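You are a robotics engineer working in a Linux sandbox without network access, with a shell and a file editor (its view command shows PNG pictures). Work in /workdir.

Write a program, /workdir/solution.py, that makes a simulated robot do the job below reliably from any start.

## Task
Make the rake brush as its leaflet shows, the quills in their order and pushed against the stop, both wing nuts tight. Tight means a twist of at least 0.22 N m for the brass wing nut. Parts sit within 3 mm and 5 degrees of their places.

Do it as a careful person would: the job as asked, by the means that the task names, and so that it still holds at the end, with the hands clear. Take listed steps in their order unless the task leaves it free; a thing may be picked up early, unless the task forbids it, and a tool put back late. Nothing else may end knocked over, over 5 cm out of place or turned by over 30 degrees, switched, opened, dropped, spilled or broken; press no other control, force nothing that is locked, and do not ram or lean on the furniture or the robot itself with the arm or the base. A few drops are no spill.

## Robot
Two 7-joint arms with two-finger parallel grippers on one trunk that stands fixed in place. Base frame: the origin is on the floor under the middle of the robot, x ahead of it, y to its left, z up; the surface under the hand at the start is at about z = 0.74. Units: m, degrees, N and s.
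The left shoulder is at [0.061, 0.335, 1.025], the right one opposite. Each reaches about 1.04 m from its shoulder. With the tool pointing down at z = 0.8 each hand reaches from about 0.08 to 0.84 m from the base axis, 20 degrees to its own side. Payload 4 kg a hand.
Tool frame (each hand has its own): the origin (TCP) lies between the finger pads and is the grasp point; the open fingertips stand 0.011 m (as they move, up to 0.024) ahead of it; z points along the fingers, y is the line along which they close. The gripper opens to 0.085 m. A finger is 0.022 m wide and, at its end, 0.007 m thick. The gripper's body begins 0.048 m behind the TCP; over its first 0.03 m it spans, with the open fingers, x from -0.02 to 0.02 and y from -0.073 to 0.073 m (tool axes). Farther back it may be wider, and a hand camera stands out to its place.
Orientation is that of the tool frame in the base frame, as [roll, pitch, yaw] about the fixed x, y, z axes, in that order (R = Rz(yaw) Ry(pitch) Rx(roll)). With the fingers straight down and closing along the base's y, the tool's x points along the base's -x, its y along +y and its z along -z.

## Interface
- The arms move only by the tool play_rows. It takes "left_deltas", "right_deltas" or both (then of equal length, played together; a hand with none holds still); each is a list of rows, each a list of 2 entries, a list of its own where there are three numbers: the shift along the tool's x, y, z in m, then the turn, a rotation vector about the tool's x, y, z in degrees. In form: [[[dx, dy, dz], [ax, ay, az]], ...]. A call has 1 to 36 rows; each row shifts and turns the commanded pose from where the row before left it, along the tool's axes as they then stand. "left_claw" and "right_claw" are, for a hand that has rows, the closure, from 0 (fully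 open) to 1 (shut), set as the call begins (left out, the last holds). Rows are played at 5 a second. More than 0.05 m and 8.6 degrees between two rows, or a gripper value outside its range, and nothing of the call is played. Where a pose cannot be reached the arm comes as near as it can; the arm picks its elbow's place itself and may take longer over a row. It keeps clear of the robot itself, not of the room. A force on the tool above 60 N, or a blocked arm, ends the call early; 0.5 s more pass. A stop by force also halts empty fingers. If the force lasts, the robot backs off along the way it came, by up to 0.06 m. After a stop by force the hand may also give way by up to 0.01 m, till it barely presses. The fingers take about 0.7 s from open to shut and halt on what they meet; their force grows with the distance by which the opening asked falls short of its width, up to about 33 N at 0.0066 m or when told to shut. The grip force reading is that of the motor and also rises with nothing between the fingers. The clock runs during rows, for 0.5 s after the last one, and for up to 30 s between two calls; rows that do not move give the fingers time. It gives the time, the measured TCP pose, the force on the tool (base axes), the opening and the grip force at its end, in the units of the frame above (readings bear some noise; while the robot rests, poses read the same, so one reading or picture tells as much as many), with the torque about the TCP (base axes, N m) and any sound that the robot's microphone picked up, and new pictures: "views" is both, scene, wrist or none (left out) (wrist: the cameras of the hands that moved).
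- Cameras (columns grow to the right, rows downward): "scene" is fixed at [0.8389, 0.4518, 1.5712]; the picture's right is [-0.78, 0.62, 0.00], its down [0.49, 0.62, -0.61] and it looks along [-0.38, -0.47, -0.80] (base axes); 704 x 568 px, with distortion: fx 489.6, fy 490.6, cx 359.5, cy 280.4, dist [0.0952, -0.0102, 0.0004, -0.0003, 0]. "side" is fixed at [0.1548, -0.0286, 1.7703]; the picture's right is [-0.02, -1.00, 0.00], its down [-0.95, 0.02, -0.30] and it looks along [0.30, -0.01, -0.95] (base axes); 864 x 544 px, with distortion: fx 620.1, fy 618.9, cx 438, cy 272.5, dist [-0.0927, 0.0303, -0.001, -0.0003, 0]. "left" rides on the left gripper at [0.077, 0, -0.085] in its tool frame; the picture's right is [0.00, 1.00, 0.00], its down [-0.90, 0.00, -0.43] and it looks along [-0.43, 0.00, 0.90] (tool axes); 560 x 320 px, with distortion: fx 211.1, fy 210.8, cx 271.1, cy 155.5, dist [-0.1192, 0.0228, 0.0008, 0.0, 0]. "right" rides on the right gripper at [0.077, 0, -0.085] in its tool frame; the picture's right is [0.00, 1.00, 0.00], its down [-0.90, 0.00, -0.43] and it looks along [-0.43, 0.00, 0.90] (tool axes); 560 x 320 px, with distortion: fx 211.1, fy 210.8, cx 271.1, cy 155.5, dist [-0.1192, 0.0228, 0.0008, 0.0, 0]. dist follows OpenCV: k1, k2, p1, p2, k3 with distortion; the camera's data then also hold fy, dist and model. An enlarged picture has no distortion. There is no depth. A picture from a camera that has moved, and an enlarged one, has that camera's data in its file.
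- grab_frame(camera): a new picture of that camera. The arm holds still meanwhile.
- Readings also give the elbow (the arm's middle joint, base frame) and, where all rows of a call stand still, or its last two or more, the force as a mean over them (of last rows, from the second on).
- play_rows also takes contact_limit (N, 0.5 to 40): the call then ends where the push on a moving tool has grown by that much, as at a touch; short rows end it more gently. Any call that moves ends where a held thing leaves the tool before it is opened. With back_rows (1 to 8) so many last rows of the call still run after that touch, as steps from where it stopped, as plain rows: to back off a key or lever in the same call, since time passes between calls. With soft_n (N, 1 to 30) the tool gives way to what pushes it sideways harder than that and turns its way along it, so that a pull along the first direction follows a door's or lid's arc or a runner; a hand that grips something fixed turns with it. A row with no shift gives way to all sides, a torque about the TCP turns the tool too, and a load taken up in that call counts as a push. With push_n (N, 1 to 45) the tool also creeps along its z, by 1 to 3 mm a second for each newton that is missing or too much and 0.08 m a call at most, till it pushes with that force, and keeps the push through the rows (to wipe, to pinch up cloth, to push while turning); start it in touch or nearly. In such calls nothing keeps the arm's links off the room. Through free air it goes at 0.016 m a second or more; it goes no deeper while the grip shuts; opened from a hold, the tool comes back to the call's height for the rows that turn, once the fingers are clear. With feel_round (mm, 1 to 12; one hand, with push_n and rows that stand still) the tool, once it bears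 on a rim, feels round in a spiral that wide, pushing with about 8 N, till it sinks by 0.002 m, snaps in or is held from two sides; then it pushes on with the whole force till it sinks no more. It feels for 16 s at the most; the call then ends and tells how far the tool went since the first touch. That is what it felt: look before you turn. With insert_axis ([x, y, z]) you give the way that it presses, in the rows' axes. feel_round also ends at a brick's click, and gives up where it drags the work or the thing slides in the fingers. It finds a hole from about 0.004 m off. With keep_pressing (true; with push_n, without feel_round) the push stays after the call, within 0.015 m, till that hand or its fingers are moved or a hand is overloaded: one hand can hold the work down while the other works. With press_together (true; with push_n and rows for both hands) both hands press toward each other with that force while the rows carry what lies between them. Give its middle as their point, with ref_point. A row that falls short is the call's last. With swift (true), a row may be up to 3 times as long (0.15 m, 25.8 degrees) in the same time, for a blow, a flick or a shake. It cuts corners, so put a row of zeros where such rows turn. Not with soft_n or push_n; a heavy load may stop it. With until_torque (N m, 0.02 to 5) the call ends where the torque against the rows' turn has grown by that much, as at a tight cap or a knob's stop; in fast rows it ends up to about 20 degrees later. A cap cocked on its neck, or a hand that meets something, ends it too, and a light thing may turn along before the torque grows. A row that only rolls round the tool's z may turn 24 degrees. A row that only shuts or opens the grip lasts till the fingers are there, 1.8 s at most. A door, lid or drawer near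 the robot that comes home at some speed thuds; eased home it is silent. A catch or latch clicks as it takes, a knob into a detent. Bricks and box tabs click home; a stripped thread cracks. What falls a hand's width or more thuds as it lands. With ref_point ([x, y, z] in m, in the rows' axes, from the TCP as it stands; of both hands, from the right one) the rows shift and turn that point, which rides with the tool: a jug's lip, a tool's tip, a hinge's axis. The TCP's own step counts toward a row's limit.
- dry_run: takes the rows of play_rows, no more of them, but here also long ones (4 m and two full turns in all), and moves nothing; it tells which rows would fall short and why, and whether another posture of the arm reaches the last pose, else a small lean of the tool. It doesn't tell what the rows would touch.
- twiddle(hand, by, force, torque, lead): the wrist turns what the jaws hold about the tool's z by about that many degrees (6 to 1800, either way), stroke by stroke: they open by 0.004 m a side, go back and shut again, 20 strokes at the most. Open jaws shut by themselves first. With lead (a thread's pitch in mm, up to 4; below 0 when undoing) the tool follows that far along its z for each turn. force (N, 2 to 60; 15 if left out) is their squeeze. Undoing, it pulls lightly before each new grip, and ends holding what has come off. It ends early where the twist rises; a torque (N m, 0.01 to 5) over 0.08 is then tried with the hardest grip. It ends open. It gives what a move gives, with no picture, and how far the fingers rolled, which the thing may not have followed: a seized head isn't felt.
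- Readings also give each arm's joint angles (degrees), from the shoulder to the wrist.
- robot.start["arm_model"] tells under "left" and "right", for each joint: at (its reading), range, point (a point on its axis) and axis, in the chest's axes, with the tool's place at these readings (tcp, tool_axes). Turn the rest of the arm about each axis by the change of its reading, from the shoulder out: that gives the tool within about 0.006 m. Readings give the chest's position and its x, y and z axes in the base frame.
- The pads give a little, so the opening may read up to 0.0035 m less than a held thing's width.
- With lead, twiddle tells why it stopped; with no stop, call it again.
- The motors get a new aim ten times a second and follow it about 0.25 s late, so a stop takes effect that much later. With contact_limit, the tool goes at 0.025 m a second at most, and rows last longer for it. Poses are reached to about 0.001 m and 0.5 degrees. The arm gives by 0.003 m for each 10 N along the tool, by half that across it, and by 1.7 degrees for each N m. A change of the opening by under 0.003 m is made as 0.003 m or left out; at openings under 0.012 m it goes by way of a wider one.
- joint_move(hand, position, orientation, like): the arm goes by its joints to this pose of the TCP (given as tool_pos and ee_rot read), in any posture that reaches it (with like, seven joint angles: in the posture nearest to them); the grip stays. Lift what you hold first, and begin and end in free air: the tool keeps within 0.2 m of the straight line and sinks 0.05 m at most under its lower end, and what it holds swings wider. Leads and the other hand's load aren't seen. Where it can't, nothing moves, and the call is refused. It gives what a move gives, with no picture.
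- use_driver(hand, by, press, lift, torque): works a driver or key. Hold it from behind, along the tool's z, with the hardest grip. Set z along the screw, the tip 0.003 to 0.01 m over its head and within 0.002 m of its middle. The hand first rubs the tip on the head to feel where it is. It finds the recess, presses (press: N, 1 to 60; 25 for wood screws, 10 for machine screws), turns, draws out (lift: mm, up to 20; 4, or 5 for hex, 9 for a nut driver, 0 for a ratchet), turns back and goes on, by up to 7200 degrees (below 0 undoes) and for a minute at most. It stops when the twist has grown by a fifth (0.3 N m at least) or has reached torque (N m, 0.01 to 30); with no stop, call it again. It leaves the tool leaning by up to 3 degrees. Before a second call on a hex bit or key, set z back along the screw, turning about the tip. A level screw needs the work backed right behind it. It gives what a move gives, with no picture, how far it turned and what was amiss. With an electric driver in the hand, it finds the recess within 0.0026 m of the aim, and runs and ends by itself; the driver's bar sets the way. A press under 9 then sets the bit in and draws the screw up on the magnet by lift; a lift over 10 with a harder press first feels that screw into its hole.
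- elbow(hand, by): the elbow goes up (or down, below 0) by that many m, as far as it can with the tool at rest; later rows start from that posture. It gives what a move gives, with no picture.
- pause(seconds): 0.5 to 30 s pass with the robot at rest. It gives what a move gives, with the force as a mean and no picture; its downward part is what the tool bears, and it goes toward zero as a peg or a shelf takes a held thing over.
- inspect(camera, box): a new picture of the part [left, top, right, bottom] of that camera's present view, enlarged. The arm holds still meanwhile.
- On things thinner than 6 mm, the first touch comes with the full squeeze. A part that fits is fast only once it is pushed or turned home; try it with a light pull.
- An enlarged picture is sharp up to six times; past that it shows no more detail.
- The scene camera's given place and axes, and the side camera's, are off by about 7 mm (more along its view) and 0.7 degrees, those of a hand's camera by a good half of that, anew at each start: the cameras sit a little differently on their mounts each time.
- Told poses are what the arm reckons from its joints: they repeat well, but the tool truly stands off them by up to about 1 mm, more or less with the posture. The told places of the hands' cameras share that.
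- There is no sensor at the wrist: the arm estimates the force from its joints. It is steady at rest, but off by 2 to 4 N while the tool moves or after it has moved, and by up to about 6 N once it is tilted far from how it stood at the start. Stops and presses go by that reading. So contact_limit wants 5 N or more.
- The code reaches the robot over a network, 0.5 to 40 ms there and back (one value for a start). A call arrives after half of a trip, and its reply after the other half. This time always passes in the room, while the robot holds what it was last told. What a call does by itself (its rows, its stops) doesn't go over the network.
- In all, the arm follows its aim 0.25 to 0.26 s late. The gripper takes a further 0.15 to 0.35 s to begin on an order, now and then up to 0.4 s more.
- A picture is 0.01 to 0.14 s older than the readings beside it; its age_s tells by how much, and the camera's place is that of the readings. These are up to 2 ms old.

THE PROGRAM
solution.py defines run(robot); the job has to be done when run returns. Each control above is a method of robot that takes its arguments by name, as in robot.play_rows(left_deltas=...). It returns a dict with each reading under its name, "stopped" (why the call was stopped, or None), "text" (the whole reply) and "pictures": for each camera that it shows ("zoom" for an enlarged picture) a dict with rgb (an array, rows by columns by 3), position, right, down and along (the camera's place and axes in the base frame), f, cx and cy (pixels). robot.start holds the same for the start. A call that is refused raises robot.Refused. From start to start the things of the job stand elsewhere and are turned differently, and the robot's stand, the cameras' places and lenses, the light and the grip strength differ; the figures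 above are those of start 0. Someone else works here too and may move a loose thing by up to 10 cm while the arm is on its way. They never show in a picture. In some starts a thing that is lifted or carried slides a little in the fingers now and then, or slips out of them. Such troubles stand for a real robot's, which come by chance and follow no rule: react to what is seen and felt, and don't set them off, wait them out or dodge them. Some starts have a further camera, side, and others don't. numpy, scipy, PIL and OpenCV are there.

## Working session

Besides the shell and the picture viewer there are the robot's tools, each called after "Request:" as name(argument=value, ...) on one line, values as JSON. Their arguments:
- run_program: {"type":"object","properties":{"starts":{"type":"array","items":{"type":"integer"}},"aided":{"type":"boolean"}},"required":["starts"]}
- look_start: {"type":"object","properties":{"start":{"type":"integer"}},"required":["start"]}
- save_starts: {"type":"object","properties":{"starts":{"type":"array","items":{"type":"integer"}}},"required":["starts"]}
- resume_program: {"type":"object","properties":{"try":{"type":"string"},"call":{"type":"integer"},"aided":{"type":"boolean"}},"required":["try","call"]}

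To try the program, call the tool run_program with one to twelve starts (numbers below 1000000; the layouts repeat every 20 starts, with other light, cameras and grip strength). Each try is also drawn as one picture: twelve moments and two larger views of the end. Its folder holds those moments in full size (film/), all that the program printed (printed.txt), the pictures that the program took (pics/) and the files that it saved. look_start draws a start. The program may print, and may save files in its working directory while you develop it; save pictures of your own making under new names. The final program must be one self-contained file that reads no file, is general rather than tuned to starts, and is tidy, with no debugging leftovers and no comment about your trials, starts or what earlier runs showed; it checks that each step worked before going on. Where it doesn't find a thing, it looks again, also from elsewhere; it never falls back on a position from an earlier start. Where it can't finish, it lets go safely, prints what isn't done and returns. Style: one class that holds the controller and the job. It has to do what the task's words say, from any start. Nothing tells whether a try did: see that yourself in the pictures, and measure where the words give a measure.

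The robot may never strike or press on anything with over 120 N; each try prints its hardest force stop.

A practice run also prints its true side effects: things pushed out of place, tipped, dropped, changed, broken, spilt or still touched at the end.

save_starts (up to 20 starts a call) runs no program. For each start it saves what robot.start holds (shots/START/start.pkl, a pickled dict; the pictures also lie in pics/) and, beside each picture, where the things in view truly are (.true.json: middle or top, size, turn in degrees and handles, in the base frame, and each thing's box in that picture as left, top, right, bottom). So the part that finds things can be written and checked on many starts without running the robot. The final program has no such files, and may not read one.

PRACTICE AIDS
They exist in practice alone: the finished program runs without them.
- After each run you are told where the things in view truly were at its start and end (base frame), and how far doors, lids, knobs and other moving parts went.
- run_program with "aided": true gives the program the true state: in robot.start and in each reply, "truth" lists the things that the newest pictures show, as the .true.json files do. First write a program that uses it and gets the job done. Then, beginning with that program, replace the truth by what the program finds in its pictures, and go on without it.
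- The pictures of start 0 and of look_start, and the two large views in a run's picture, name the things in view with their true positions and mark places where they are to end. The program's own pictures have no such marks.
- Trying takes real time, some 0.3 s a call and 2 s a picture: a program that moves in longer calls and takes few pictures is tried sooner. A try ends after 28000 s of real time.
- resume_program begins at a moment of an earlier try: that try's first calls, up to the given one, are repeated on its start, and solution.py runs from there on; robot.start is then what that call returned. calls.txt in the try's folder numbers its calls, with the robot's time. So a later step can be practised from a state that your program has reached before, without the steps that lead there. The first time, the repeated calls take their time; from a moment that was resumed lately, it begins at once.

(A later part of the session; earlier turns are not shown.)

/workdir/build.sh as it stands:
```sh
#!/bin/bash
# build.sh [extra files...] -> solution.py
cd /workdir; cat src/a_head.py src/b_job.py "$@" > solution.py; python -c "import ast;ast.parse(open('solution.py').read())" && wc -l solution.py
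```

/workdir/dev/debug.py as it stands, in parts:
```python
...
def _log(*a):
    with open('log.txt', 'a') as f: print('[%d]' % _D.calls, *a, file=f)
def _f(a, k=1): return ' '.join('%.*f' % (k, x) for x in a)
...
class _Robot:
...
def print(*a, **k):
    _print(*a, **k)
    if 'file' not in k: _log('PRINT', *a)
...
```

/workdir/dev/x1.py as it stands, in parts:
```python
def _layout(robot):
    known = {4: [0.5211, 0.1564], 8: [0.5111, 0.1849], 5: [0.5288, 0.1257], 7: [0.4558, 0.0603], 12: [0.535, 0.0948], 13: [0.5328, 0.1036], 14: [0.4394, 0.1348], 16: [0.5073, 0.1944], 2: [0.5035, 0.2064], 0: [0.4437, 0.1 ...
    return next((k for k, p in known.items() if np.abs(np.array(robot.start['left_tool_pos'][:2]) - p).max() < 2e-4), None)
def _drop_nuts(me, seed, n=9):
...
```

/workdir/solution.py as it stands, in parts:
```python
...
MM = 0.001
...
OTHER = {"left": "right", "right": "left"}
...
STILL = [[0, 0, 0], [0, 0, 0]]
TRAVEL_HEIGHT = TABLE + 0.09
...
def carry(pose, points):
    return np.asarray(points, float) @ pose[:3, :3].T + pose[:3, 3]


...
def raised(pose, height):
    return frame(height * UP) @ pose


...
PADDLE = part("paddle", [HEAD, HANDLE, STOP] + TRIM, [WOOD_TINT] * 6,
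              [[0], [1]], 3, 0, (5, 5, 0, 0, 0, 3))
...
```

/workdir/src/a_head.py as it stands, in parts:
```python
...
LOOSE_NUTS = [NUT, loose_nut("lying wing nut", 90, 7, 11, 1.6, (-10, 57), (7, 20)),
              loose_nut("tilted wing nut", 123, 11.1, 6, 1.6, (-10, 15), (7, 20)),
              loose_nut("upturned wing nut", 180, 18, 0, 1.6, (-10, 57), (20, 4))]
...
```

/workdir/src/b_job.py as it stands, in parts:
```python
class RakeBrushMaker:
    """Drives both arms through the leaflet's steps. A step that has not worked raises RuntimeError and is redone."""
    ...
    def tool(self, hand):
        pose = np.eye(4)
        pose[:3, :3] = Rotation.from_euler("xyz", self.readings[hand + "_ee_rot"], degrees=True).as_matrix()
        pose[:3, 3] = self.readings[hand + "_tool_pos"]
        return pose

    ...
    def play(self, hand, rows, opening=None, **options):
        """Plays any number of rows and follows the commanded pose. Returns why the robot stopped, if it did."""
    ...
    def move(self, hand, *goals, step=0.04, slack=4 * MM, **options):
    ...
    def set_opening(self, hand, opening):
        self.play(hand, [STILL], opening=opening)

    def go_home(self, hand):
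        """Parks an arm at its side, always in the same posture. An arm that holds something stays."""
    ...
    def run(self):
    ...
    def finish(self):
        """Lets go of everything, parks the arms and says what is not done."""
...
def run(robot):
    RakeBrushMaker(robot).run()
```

```bash
cd /workdir && sed -n 331,640p src/b_job.py
```

```text
            raise RuntimeError("not in place: " + ", ".join(amiss))

    # The steps

    def get_bearings(self):
        """Frees the hands and looks at everything afresh."""
        for hand in list(self.loads):
            self.put_back(hand)
        views = self.survey()
        self.find_paddle(views)
        self.leaflet_front = min(self.leaflet_front, leaflet_front(self.plan, self.paddle))
        for hand in ("right", "left"):
            if hand not in self.calibrated:
                self.calibrate(hand)
        for view in views:
            view.pose = view.told @ self.mount_error[view.hand]
        draw_plan(self.plan, views)
        if self.seated:
            self.take_stock("right")
        if self.work_place is None or np.abs(carry(self.work_place, HEAD) - carry(self.paddle, HEAD)).max() > 30 * MM:
            self.make_room()
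        if len(self.seated) == len(LAYERS):
            for hand in SIDE:
                self.look_at_stud(hand)

    def make_room(self):
        """Shifts the paddle if the tufts would lie on something or an arm could not reach it."""
        own = placed(PADDLE, self.paddle) + self.cargo(self.paddle)
        if len(ORDER) in self.seated:
            own.append(carry(self.paddle, block((-135, 135), (-30, 30), (0,))))
        room = free_room(self.plan, own)
        goal = work_place(room, self.paddle)
        way = gap(self.paddle, goal)
        if np.linalg.norm(way[:3]) > 15 * MM or abs(way[5]) > 7:
            hand = "left" if self.paddle[1, 3] + goal[1, 3] > 0 else "right"
            self.look_at_paddle(hand)
            yaw = easy_yaw(hand, yaw_of(self.paddle) + 90 + way[5] / 2) - way[5] / 2
            grasp = pinch(carry(self.paddle, (0, -0.054, 0.003)), yaw, 24 * MM)
            self.hop(hand, raised(grasp, 45 * MM), opening=42 * MM)
            self.take(hand, PADDLE, self.paddle, grasp, 24 * MM, 42 * MM)
            self.loads[hand].origin = None
            grip = self.loads[hand].grip
            end = goal @ np.linalg.inv(grip)
            shift, turn = (end - grasp)[:3, 3], self.turn_to(hand, end)
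            swept = [carry(hand_pose(grasp[:3, 3] + share * shift, yaw + share * turn) @ grip, PADDLE_GROUND)
                     for share in np.linspace(0.1, 1, 37)]
            if room_at(room, np.array(swept)).min() > 6 * MM:
                self.move(hand, raised(grasp, 4 * MM), step=0.02)
                self.move(hand, raised(end, 4 * MM), step=0.02)
            else:
                self.move(hand, raised(grasp, 32 * MM), step=0.02)
                self.hop(hand, raised(end, 32 * MM), height=TABLE, step=0.02)
            self.play(hand, self.rows(hand, [end], 0.005), contact_limit=10)
            self.release(hand)
            self.paddle = goal
            self.take_stock(hand)
            draw_plan(self.plan, [self.look_down(hand, carry(goal, (0, -0.03, 0)), 0.36, 180, 0.66)])
        self.work_place = self.paddle

    def lay_quill(self, layer):
        """Takes a quill by its cane, brings it over its slot, pushes it against the stop and sets it down."""
        quill, place = LAYERS[layer]
        _, pose, view = self.find(self.hands_from("right"), [quill], self.paddle @ place,
                                  lambda hand, shape, pose: quill_grasp(pose))
        hand = view.hand
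        x, y, _ = carry(np.linalg.inv(self.paddle), pose[:3, 3]) / MM
        in_a_slot = abs(x) < 90 and -45 < y < -15 and abs(wrap(yaw_of(pose) - yaw_of(self.paddle) - 90)) < 10
        along = (12 - y if in_a_slot else 43.5) * MM
        pose = self.approach(quill, pose, view, quill_grasp(pose, along), (16 if in_a_slot else 22) * MM, 0.24)
        pose = frame(pose[:3, 3] + along * pose[2, 0] * UP, yaw_of(pose))
        self.take(hand, quill, pose, quill_grasp(pose, along), 12 * MM, 16 * MM)
        goal = self.paddle @ place @ np.linalg.inv(self.loads[hand].grip)
        self.hop(hand, raised(goal, 22 * MM), step=0.03)
        goal = self.line_up(hand, place, (4, 2, 0, 0, 0, 2), carry(goal, (0.02, 0, 0.012)), 0.26)
        way = [raised(goal, up * MM) @ frame((ahead * MM, 0, 0)) for ahead, up in ((3, 15), (3, 6.5), (-1.4, 6.5), (-2, 0.8))]
        self.move(hand, *way[:3], step=0.005, contact_limit=15)
        self.touch_down(hand, way[3])
        self.leave_in_place(hand, layer)

    def lay_strip(self, layer):
        """Takes the cork or the bar near its middle, where the fingers have room, and lowers it over both studs."""
        strip, place = LAYERS[layer]
        _, pose, view = self.find(self.hands_from("left"), [strip], self.paddle, strip_grasp)
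        hand = view.hand
        room = free_room(self.plan, placed(strip, pose))
        lying = frame(pose[:3, 3], easy_yaw(hand, yaw_of(pose)))

        def awkwardness(along):
            fingers = carry(lying, grid((along - 11, along + 11), (-30, 30)))
            return abs(along + 18) / 40 + (0.008 - room_at(room, fingers[None]).min()).clip(0) / 0.004

        along = sorted(range(-58, 43, 20), key=awkwardness)[self.missed_grips % 4] * MM
        pose = self.approach(strip, pose, view, strip_grasp(hand, strip, pose, along), 34 * MM, 0.5)
        self.take(hand, strip, pose, strip_grasp(hand, strip, pose, along), 22 * MM, 30 * MM)
        grip = self.loads[hand].grip
        place = min((place, place @ frame(yaw=180)),
                    key=lambda place: abs(wrap(yaw_of(self.paddle @ place @ np.linalg.inv(grip)) - 155 * SIDE[hand])))
        goal = self.paddle @ place @ np.linalg.inv(grip)
        above_studs = STUD_TOP * MM - place[2, 3]
        self.hop(hand, raised(goal, above_studs + 10 * MM), step=0.03)
        for height in (above_studs + 3 * MM, 2 * MM):
            goal = self.line_up(hand, place, (4, 2, 2, 0, 2, 2), carry(goal, (0.03, 0, 0.024)), 0.5)
            self.move(hand, raised(goal, height), step=0.005, contact_limit=10)
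        self.loads[hand].laid_with = np.linalg.inv(self.paddle) @ goal
        self.leave_in_place(hand, layer)

    def take_off(self, layer):
        """Takes a strip off again, to get at what lies under it."""
        laid = self.seated[layer]
        hand = laid.hand
        self.look_at_paddle(hand)
        grasp = self.paddle @ laid.laid_with
        self.hop(hand, raised(grasp, 35 * MM), opening=30 * MM)
        self.take(hand, laid.thing, grasp @ laid.grip, grasp, 22 * MM, 34 * MM)
        del self.seated[layer]
        self.loads[hand].origin = laid.origin
        self.get_bearings()

    def grip_nut(self, shape, pose, view):
        """Takes a nut with the hand that has seen it, by the best hold for which the fingers have room. Returns that."""
        hand = view.hand
        pose = self.approach(shape, pose, view, nut_grasp(hand, shape, pose), shape.holds[0].opening, 0.1)
        pose[2, 3] = TABLE + shape.level
        room = free_room(self.plan, placed(shape, pose), to_edge=False)
        costs = [crowding(room, nut_grasp(hand, shape, pose, hold), hold.opening) + 0.06 * (hold is not shape.holds[0])
                 for hold in shape.holds]
        hold = shape.holds[np.argsort(costs, kind="stable")[self.missed_grips % len(costs)]]
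        grasp = nut_grasp(hand, shape, pose, hold)
        if hold is not shape.holds[0]:
            self.hop(hand, raised(grasp, 35 * MM), opening=hold.opening)
        self.take(hand, shape, pose, grasp, NUT_SPAN if hold is NUT.holds[0] else None, hold.opening)
        return hold

    def stand_nut(self, hand, lean):
        """Carries the nut in a hand to a free spot and sets it down with that lean of the hand. Returns the spot."""
        load = self.loads[hand]
        goal = nut_place(free_room(self.plan), self.paddle, hand, load.origin, lean)
        spot, nut = goal[:3, 3].copy(), goal @ load.grip
        fingertip = carry(goal, (-11 * MM, 0, tip_reach(self.opening(hand))))
        lowest = np.vstack([*placed(load.thing, nut), fingertip])[:, 2].min()
        goal[:3, 3] += (*(spot - nut[:3, 3])[:2], TABLE + 1 * MM - lowest)
        self.hop(hand, hand_pose(spot + 0.08 * UP, yaw_of(goal)), step=0.03)
        self.move(hand, raised(goal, 30 * MM), step=0.03)
        self.play(hand, self.rows(hand, [goal], 0.005), contact_limit=10)
        self.release(hand)
        draw_plan(self.plan, [self.look_down(hand, spot, 0.19, yaw_of(goal), 0.3)])
        return frame(spot)

    def take_nut(self, hand):
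        """Takes a nut upright by its wing tips, first standing it up on a free spot in the hand's reach if need be."""
        hands, near = self.hands_from(hand), self.paddle @ frame((STUDS[hand] * MM, -0.15, 0))
        for _ in range(5):
            shape, pose, view = self.find(hands, LOOSE_NUTS, near, nut_grasp)
            hold = self.grip_nut(shape, pose, view)
            if hold is NUT.holds[0] and view.hand == hand:
                self.loads[hand].thing = NUT_OVER_BAR
                return
            hands, near = (hand, OTHER[hand]), self.stand_nut(view.hand, hold.leans[1])
        raise RuntimeError("the wing nut does not stay upright")

    def start_nut(self, hand):
        """Sets a nut on the stud on the hand's side and gives it its first turn."""
        def level():
            return ((self.tool(hand) @ load.grip)[2, 3] - TABLE) / MM

        self.take_nut(hand)
        load = self.loads[hand]
        place = min((frame((STUDS[hand] * MM, 0, STUD_TOP * MM), yaw) for yaw in (90, 270)),
                    key=lambda place: abs(wrap(yaw_of(self.paddle @ place @ np.linalg.inv(load.grip)) - 180)))
        # A touch on the bar tells how deep the nut sits in the fingers.
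        on_bar = self.paddle @ frame((-0.45 * STUDS[hand] * MM, 0, (BAR_TOP - STUD_TOP) * MM)) @ place @ np.linalg.inv(load.grip)
        self.hop(hand, raised(on_bar, 10 * MM), step=0.03)
        self.touch_down(hand, raised(on_bar, -6 * MM))
        if abs(level() - BAR_TOP) > 2.5:
            raise RuntimeError("the wing nut has shifted in the hand")
        load.grip[2, 3] += (level() - BAR_TOP) * MM
        goal = self.paddle @ place @ np.linalg.inv(load.grip)
        self.move(hand, raised(on_bar, 18 * MM), raised(goal, 10 * MM), step=0.01)
        for height in (4, 2):
            goal = self.line_up(hand, place, (4, 4, 0, 0, 0, 6), carry(goal, (0, 0, 0.035)), 0.22)
            self.move(hand, raised(goal, height * MM), step=0.005, contact_limit=10)
        self.touch_down(hand, raised(goal, -6 * MM))
        if level() > STUD_TOP - 1:
            self.play(hand, [STILL] * 5, push_n=8, feel_round=3)
        if level() > STUD_TOP - 1 or not self.holds(hand):
            raise RuntimeError("the wing nut has not gone onto its stud")
        load.origin = None
        self.roll(hand, 140, 12, push_n=6)
        self.release(hand)
        if self.look_at_stud(hand) is None:
            raise RuntimeError("the wing nut has not stayed on its stud")

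    def hold_down(self, hand):
        """Presses on the bar with shut fingers, leaning away from the other hand, so that the brush cannot turn."""
        edge = carry(self.paddle, (0.55 * STUDS[hand] * MM, 0, BAR_TOP * MM))
        press = pinch(edge, yaw_of(self.paddle) + 90 + 90 * SIDE[hand], 0, 35) @ frame((11 * MM, 0, 0))
        self.hop(hand, press @ frame(-40 * MM * UP), opening=0)
        self.move(hand, press @ frame(-3 * MM * UP), step=0.01, contact_limit=20, slack=8 * MM)
        self.loads[hand] = SimpleNamespace(opening=0, origin=None)
        self.play(hand, [STILL] * 5, push_n=14, insert_axis=(-UP @ press[:3, :3]).tolist(), keep_pressing=True)
        if self.readings[hand + "_force"][2] < 7 or abs(self.tool(hand)[2, 3] - press[2, 3]) > 5 * MM:
            raise RuntimeError("the fingers do not bear on the bar")

    def stroke(self, hand, end, pace):
        """Grips the nut by its hub and turns it till the hand's yaw is end. Returns whether it came tight."""
        self.set_opening(hand, 0)
        if not 10 * MM < self.opening(hand) < 22 * MM:
            raise RuntimeError("the wing nut is not well between the fingers")
        for _ in range(8):
            rest = wrap(yaw_of(self.aim[hand]) - end - 90) + 90
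            if rest < 3:
                return False
            if self.roll(hand, rest, pace, until_torque=0.6):
                for _ in range(4):
                    self.roll(hand, 3, 1.5)
                    if self.readings[hand + "_ft_torque"][2] > TIGHT_READING:
                        return True
        raise RuntimeError("the wrist does not get round")

    def screw_down(self, hand, down_to):
        """Turns a nut in half turns, slowly near the bar, till its base is at a level (mm) or it is tight."""
        self.hold_down(OTHER[hand])
        nut = self.look_at_stud(hand)
        if nut is None:
            raise RuntimeError("the wing nut is not on its stud")
        end = 90 - 15 * SIDE[hand]
        turn = (yaw_of(nut) + 90 - end) % 180
        grasp = pinch(carry(nut, 5 * MM * UP), end + turn, 14 * MM)
        self.move(hand, raised(grasp, 30 * MM))
        self.move(hand, grasp, step=0.01, contact_limit=10)
        self.loads[hand] = SimpleNamespace(opening=46 * MM, origin=None)
        level = self.nut_levels[hand]
        while True:
            level -= PITCH * turn / 360
            tight = self.stroke(hand, end, 23 if level > BAR_TOP + 1 or down_to > BAR_TOP else 5)
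            if tight or level < down_to:
                break
            self.play(hand, [[[0, 0, PITCH * turn / 360 * MM], [0, 0, 0]]], opening=46 * MM)
            self.roll(hand, -180, 23)
            turn = 180
        self.release(hand)
        self.release(OTHER[hand])
        if self.look_at_stud(hand) is None or self.nut_levels[hand] > NUT_DOWN:
            raise RuntimeError("the wing nut has not gone down")
        if tight:
            self.tight.add(hand)
        elif down_to < BAR_TOP:
            raise RuntimeError("the wing nut has not come tight")

    # The job

    def open_steps(self):
        """What is still to do, in order: each step in words, its method and that method's arguments."""
        missing = [layer for layer in range(len(LAYERS)) if layer not in self.seated]
        steps = [(f"taking the {LAYERS[layer][0].name} off again", self.take_off, layer)
                 for layer in sorted(self.seated, reverse=True) if missing and layer >= max(len(ORDER), missing[0])]
        steps += [(f"laying the {LAYERS[layer][0].name}", self.lay_quill if layer < len(ORDER) else self.lay_strip, layer)
                  for layer in missing]
        if self.nut_levels:
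            steps = []
        steps += [(f"starting the {hand} wing nut", self.start_nut, hand) for hand in SIDE if hand not in self.nut_levels]
        if self.nut_levels.get("right", STUD_TOP) > NUT_DOWN:
            steps.append(("running the right wing nut down", self.screw_down, "right", BAR_TOP + 1))
        return steps + [(f"tightening the {hand} wing nut", self.screw_down, hand, BAR_TOP - 3.5)
                        for hand in SIDE if hand not in self.tight]

    def run(self):
        upset = True
        for _ in range(60):
            try:
                if upset:
                    self.get_bearings()
                    upset = False
                if not self.open_steps():
                    self.take_stock("right")
                    break
                _, step, *arguments = self.open_steps()[0]
                step(*arguments)
                self.retries = 0
            except (RuntimeError, self.robot.Refused) as trouble:
                print(f"Setback: {trouble}")
                upset = True
                self.retries += 1
                if self.retries > 7:
                    break
        self.finish()

    def finish(self):
        """Lets go of everything, parks the arms and says what is not done."""
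        for action in (self.put_back, self.put_back, self.go_home):
            for hand in list(self.loads if action == self.put_back else SIDE):
                try:
                    action(hand)
                except (RuntimeError, self.robot.Refused) as trouble:
                    print(f"While clearing the {hand} hand: {trouble}")
        undone = [f"laying the {thing.name}" for layer, (thing, _) in enumerate(LAYERS) if layer not in self.seated]
        undone += [f"tightening the {hand} wing nut" for hand in SIDE if hand not in self.tight]
        print("Not done: " + "; ".join(undone) if undone else "The rake brush is made.")


def run(robot):
    RakeBrushMaker(robot).run()
```

```bash
cd /workdir && cat dev/debug.py dev/rlib.py dev/x1.py dev/env.py; cat flt.sh sb.sh pics.sh
```

```text
# ---- development only
import pickle, time as _time, traceback
np.set_printoptions(suppress=True, linewidth=200, precision=4)
_D = SimpleNamespace(n=0, calls=0, log=[], me=None, fits=[])
def _log(*a):
    with open('log.txt', 'a') as f: print('[%d]' % _D.calls, *a, file=f)
def _f(a, k=1): return ' '.join('%.*f' % (k, x) for x in a)
def _mm(g): return _f(np.array(g) * (1e3, 1e3, 1e3, 1, 1, 1))
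def _overlay(v, thing, pose, name):
    im = np.ascontiguousarray(v.rgb[..., ::-1]).copy()
    for u in project(v, carry(pose, outline(v, thing, pose)[0])) + .5:
        if 0 <= u[0] < im.shape[1] - 1 and 0 <= u[1] < im.shape[0] - 1: im[int(u[1]), int(u[0])] = (255, 0, 255)
    cv2.imwrite(name, im, [cv2.IMWRITE_JPEG_QUALITY, 92])
_fit = fit
def fit(views, thing, guess, *a, **k):
    pose, share = _fit(views, thing, guess, *a, **k)
    _D.n += 1
    _log('fit%03d' % _D.n, thing.name, 'views', [v.n for v in views], 'share %.2f' % share, 'd', _mm(gap(guess, pose)), 'at', _f((pose[:3, 3] - TABLE * UP) * 1e3), 'yaw %.1f lean %.1f roll %.1f' % (yaw_of(pose), lean_of(pose), np.degrees(np.arcsin(pose[2, 1]))))
    _D.fits.append(([v.n for v in views], thing.name, guess, a, k, pose, share))
    return pose, share
_fit_mount = fit_mount
def fit_mount(views, paddle):
    e, p, s = _fit_mount(views, paddle)
    _log('mount', views[0].hand, _mm(gap(np.eye(4), e)), 'share %.2f' % s, 'paddle', _f(p[:2, 3] * 1e3), '%.1f' % yaw_of(p))
    return e, p, s
class _Robot:
    def __init__(s, r): s.r = r; s.start = r.start; s.Refused = r.Refused; s.truth = None
    def __getattr__(s, k):
        def call(**kw):
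            _D.calls += 1
            try: r = getattr(s.r, k)(**kw)
            except s.r.Refused as e:
                _log('REFUSED', k, e); raise
            s.truth = r.get('truth') or s.truth
            if r.get('stopped'): _log('STOP', k, r['stopped'])
            if k != 'inspect':
                with open('text.txt', 'a') as f: print('[%d]' % _D.calls, k, {a: (b if 'deltas' not in a else len(b)) for a, b in kw.items()}, '\n', r.get('text'), file=f)
            return r
        return call
def _wrap(name):
    g = getattr(RakeBrushMaker, name)
    def w(self, *a, **k):
        if name in _STEPS:
            _log('==', name, *[getattr(x, 'name', x) for x in a if isinstance(x, (str, int)) or hasattr(x, 'name')])
            pickle.dump({q: v for q, v in self.__dict__.items() if q not in ('robot', 'readings')}, open('state%d.pkl' % _D.calls, 'wb'))
        r = g(self, *a, **k)
        if name == 'look':
            r.n = _D.calls; r.truth = self.robot.truth
            d = dict(r.__dict__); d.pop('tint'); d['hue'] = self.table_hue[a[0]]
            pickle.dump(d, open('view%d.pkl' % _D.calls, 'wb'))
        if name == 'move':
            m = gap(a[-1], self.tool(a[0]))
            if k.get('contact_limit') or np.abs(m[:3]).max() > 0.002: _log('move', a[0], 'miss', _mm(m), 'F', _f(self.readings[a[0] + '_force']), 'j', _f(self.readings[a[0] + '_joint angles'], 0))
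        if name == 'roll' and a[1] > 0: _rep(self, 'roll %.0f' % a[1], a[0])
        if name == 'touch_down': _log('touch', a[0], 'miss', _mm(gap(a[1], self.tool(a[0]))), 'F', _f(self.readings[a[0] + '_force']))
        if name == 'look_at_stud': _log('levels', self.nut_levels)
        if name == 'hold_down': _rep(self, 'hold', a[0])
        if name == 'set_opening': _log('opening', a[0], '%.1f -> %.1f' % (a[1] * 1e3, self.opening(a[0]) * 1e3))
        return r
    setattr(RakeBrushMaker, name, w)
_STEPS = ['get_bearings', 'make_room', 'lay_quill', 'lay_strip', 'take_off', 'stand_nut', 'start_nut', 'screw_down', 'finish']
for _n in _STEPS + ['look', 'move', 'set_opening', 'roll', 'hold_down', 'touch_down', 'look_at_stud']: _wrap(_n)
_print = print
def print(*a, **k):
    _print(*a, **k)
    if 'file' not in k: _log('PRINT', *a)
def _restore(robot, path):
    me = RakeBrushMaker.__new__(RakeBrushMaker)
    me.__dict__.update(pickle.load(open(path, 'rb'))); me.robot = _Robot(robot); me.readings = robot.start
    named = {t.name: t for t in [CORK, BAR, NUT, *QUILLS.values()]}
    for load in me.seated.values(): load.thing = named[load.thing.name]
    return me
def run(robot):
    try:
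        _main(robot)
    except Exception:
        print(traceback.format_exc()[-900:])
    finally:
        pickle.dump(_D.fits, open('fits.pkl', 'wb'))
def _main(robot):
    RakeBrushMaker(_Robot(robot)).run()
def _rep(me,tag,hand='left'):
    r=me.readings
    t=me.tool(hand)
    txt=[l[:40] for l in r['text'].split('\n') if not l.startswith(('left','right','chest','clock','stopped'))]
    _log(tag,'t',r['clock'],'z %.1f'%((t[2,3]-TABLE)*1e3),'yaw %.1f'%yaw_of(t),'F',_f(r[hand+'_force']),'Tz %.2f'%r[hand+'_ft_torque'][2],'open %.1f'%(r[hand+'_opening']*1e3),'j7',r[hand+'_joint angles'][6],'oF',_f(r[OTHER[hand]+'_force']),*txt)
def _tru(me,hand='left',names=('wing nut','clamp bar')):
    v=me.look(hand,carry(me.tool(hand),(0,0,0.025)),0.09)
    for t in v.truth or []:
        if any(n in t['name'] for n in names): _log('   truth',t['name'],t['centre'],t['yaw'],t['tilt'],t['foot_top_z'],{k:x for k,x in t.items() if k not in('box','name','centre','yaw','tilt','foot_top_z','size')})
def _save(me):
    _log('saved'); pickle.dump({q: v for q, v in me.__dict__.items() if q not in ('robot', 'readings')}, open('state%d.pkl' % _D.calls, 'wb'))
def _layout(robot):
    known = {4: [0.5211, 0.1564], 8: [0.5111, 0.1849], 5: [0.5288, 0.1257], 7: [0.4558, 0.0603], 12: [0.535, 0.0948], 13: [0.5328, 0.1036], 14: [0.4394, 0.1348], 16: [0.5073, 0.1944], 2: [0.5035, 0.2064], 0: [0.4437, 0.1198]}
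    return next((k for k, p in known.items() if np.abs(np.array(robot.start['left_tool_pos'][:2]) - p).max() < 2e-4), None)
def _drop_nuts(me, seed, n=9):
    rng = np.random.default_rng(seed)
    me.get_bearings()
    for i in range(n):
        hand = ('left', 'right')[i % 2]
        for me.retries in range(4):
            try:
                me.take_nut(hand); break
            except RuntimeError as e:
                print('Setback', i, e); me.get_bearings()
        else: return
        me.retries = 0
        spot = carry(me.paddle, (-0.13 * SIDE[hand], -0.1, 0))
        me.hop(hand, hand_pose(spot + rng.uniform(0.07, 0.1) * UP, 180 + rng.uniform(-60, 60), rng.uniform(0, 45)))
        _log('DROP', i)
        me.release(hand)
        v = me.look_down(hand, spot, 0.3, 180, 0.66); draw_plan(me.plan, [v])
        for t in v.truth or []:
            if 'wing nut' in t['name']: _log('   truth', t['centre'], t['yaw'], t['tilt'], t['foot_top_z'])
def _main(robot):
    me = RakeBrushMaker(_Robot(robot)); k = _layout(robot); _log('layout', k)
    if k in (4, 8): _drop_nuts(me, k); me.finish()
    else: me.run()
exec(open('/workdir/src/a_head.py').read())
import pickle,sys,glob,os,json,time
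sys.path.insert(0,'/workdir')
from mont import mont
exec(open('/workdir/dev/data.py').read())
np.set_printoptions(suppress=True,linewidth=200,precision=4)
def load(f): return pickle.load(open(f,'rb'))
def bgr(v): return np.ascontiguousarray(v.rgb[...,::-1])
def draw(v,thing,pose,k=1,im=None,col=(255,0,255)):
    im=cv2.resize(bgr(v),None,fx=k,fy=k,interpolation=cv2.INTER_CUBIC) if im is None else im
    for u in (project(v,carry(pose,outline(v,thing,pose)[0]))+.5)*k:
        if 0<=u[0]<im.shape[1]-1 and 0<=u[1]<im.shape[0]-1: im[int(u[1]):int(u[1])+2,int(u[0]):int(u[0])+2]=col
    return im
def planpic(plan):
    t=np.nan_to_num(plan); im=np.dstack([np.exp(t[...,1])*.8,np.ones(PLAN_SHAPE),np.exp(t[...,0])*.9]); im=(im/im.max(2,keepdims=True)*220).astype(np.uint8); im[np.isnan(plan[...,0])]=0
    return np.ascontiguousarray(im[::-1,::-1])
def prep(s):
    V,T=data(s)
    for h in SIDE:
        tb=table_chroma(V['sv_%s1'%h].rgb)
        for v in V.values():
            if v.hand==h: v.tint=tint_of(v.rgb,tb)
    return V,T
def rview(run,n):
    d=load(f'/workdir/runs/{run}/view{n}.pkl'); v=SimpleNamespace(**d); v.tint=tint_of(v.rgb,v.hue); return v
def rviews(run): return {n:rview(run,n) for n in sorted(int(re.search(r'view(\d+)',f).group(1)) for f in glob.glob(f'/workdir/runs/{run}/view*.pkl'))}
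#!/bin/bash
# flt.sh run from to : condensed log between two call numbers
cd /workdir; awk -v a=$2 -v b=$3 '{n=substr($1,2)+0} n>=a && n<=b' runs/$1/log.txt | grep -v -E "fit[0-9]+ .*share 0.[0-3]|quill views|paddle views" | sed -e 's/the force on the tool changed by as much as was asked.*/contact/' -e 's/; the commanded pose.*//' -e 's/np.float64//g' | awk '{k=$1 $3 $4 $5; if ($2 ~ /^fit/ && k==last) next; last=k; print}' | cut -c1-${4:-150}
#!/bin/bash
# sb.sh run [before]: context of each setback
cd /workdir; grep -v "fit[0-9].*share 0.[0-3].*" runs/$1/log.txt | grep -B${2:-4} "PRINT Setback" | cut -c1-${3:-165}
#!/bin/bash
# pics.sh [run] [cols] [scale] [first] [last]: montage of the views
cd /workdir; python - "$@" <<'P'
import sys
a=sys.argv[1:]
exec(open('/workdir/dev/env.py').read())
run=a[0] if a and a[0]!='-' else sorted(os.listdir('runs'))[-1]
lo=int(a[3]) if len(a)>3 else 0; hi=int(a[4]) if len(a)>4 else 99999
ns=[n for n in sorted(int(re.search(r'view(\d+)',f).group(1)) for f in glob.glob(f'/workdir/runs/{run}/view*.pkl')) if lo<=n<=hi]
for n in ns: cv2.imwrite(f'v/n{n}.png',np.ascontiguousarray(load(f'runs/{run}/view{n}.pkl')['rgb'][...,::-1]))
os.system(f'python mont.py v/m.png {a[1] if len(a)>1 else 2} {a[2] if len(a)>2 else 1} '+' '.join(f'v/n{n}.png' for n in ns))
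P
```

```bash
cd /workdir && cat > dev/x2.py <<'E'
class _Enough(Exception): pass
def _drop_parts(me, seed):
    rng = np.random.default_rng(seed)
    done = set()
    hop = me.hop
    def dropping_hop(hand, goal, *a, **k):
        load = me.loads.get(hand)
        key = (len(me.seated), len(me.nut_levels))
        if load is None or getattr(load, 'thing', PADDLE) is PADDLE or load.origin is None or key in done or load.thing in LOOSE_NUTS:
            return hop(hand, goal, *a, **k)
        done.add(key)
        if key[0] < 7 and rng.uniform() < 0.45: return hop(hand, goal, *a, **k)
        me.go_home(OTHER[hand])
        above = [raised(p, max(0, TRAVEL_HEIGHT - p[2, 3])) for p in (me.aim[hand], goal)]
        rows = me.rows(hand, [*above, goal], 0.03)
        n = int(rng.integers(len(rows) // 3, len(rows) + 1))
        me.play(hand, rows[:n] + [STILL])
        _log('DROP', load.thing.name, 'row', n, 'of', len(rows), 'at', _f(carry(np.linalg.inv(me.paddle), me.tool(hand)[:3, 3]) * 1e3))
        me.set_opening(hand, load.opening + 6 * MM)
        me.play(hand, [STILL] * 2)
        me.move(hand, raised(me.aim[hand], 20 * MM))
        me.set_opening(hand, 0)
        raise RuntimeError('dropped on purpose')
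    def enough(*a): raise _Enough()
    me.hop = dropping_hop
    me.screw_down = enough
    try: me.run()
    except _Enough:
        print('both nuts started'); me.finish()
_dump = pickle.dump
def _safe_dump(o, f):
    if isinstance(o, dict): o = {k: v for k, v in o.items() if k not in ('hop', 'screw_down')}
    _dump(o, f)
pickle.dump = _safe_dump
def _main(robot):
    me = RakeBrushMaker(_Robot(robot)); k = _layout(robot); _log('layout', k)
    if k in (4, 8): _drop_nuts(me, k + 100, 8); me.finish()
    elif k in (5, 7, 12, 16, 2): _drop_parts(me, k)
    else: me.run()
E
python - <<'E'
import re
s=open('/workdir/src/b_job.py').read()
old="""        along = (12 - y if in_a_slot else 43.5) * MM
"""
new="""        along = (12 - y if in_a_slot else 43.5) * MM
"""
print(old in s)
E
./build.sh dev/debug.py dev/rlib.py dev/x1.py dev/x2.py && python -c "import solution" && python -m pyflakes solution.py 2>/dev/null | head
```

```text
True
1322 solution.py
```

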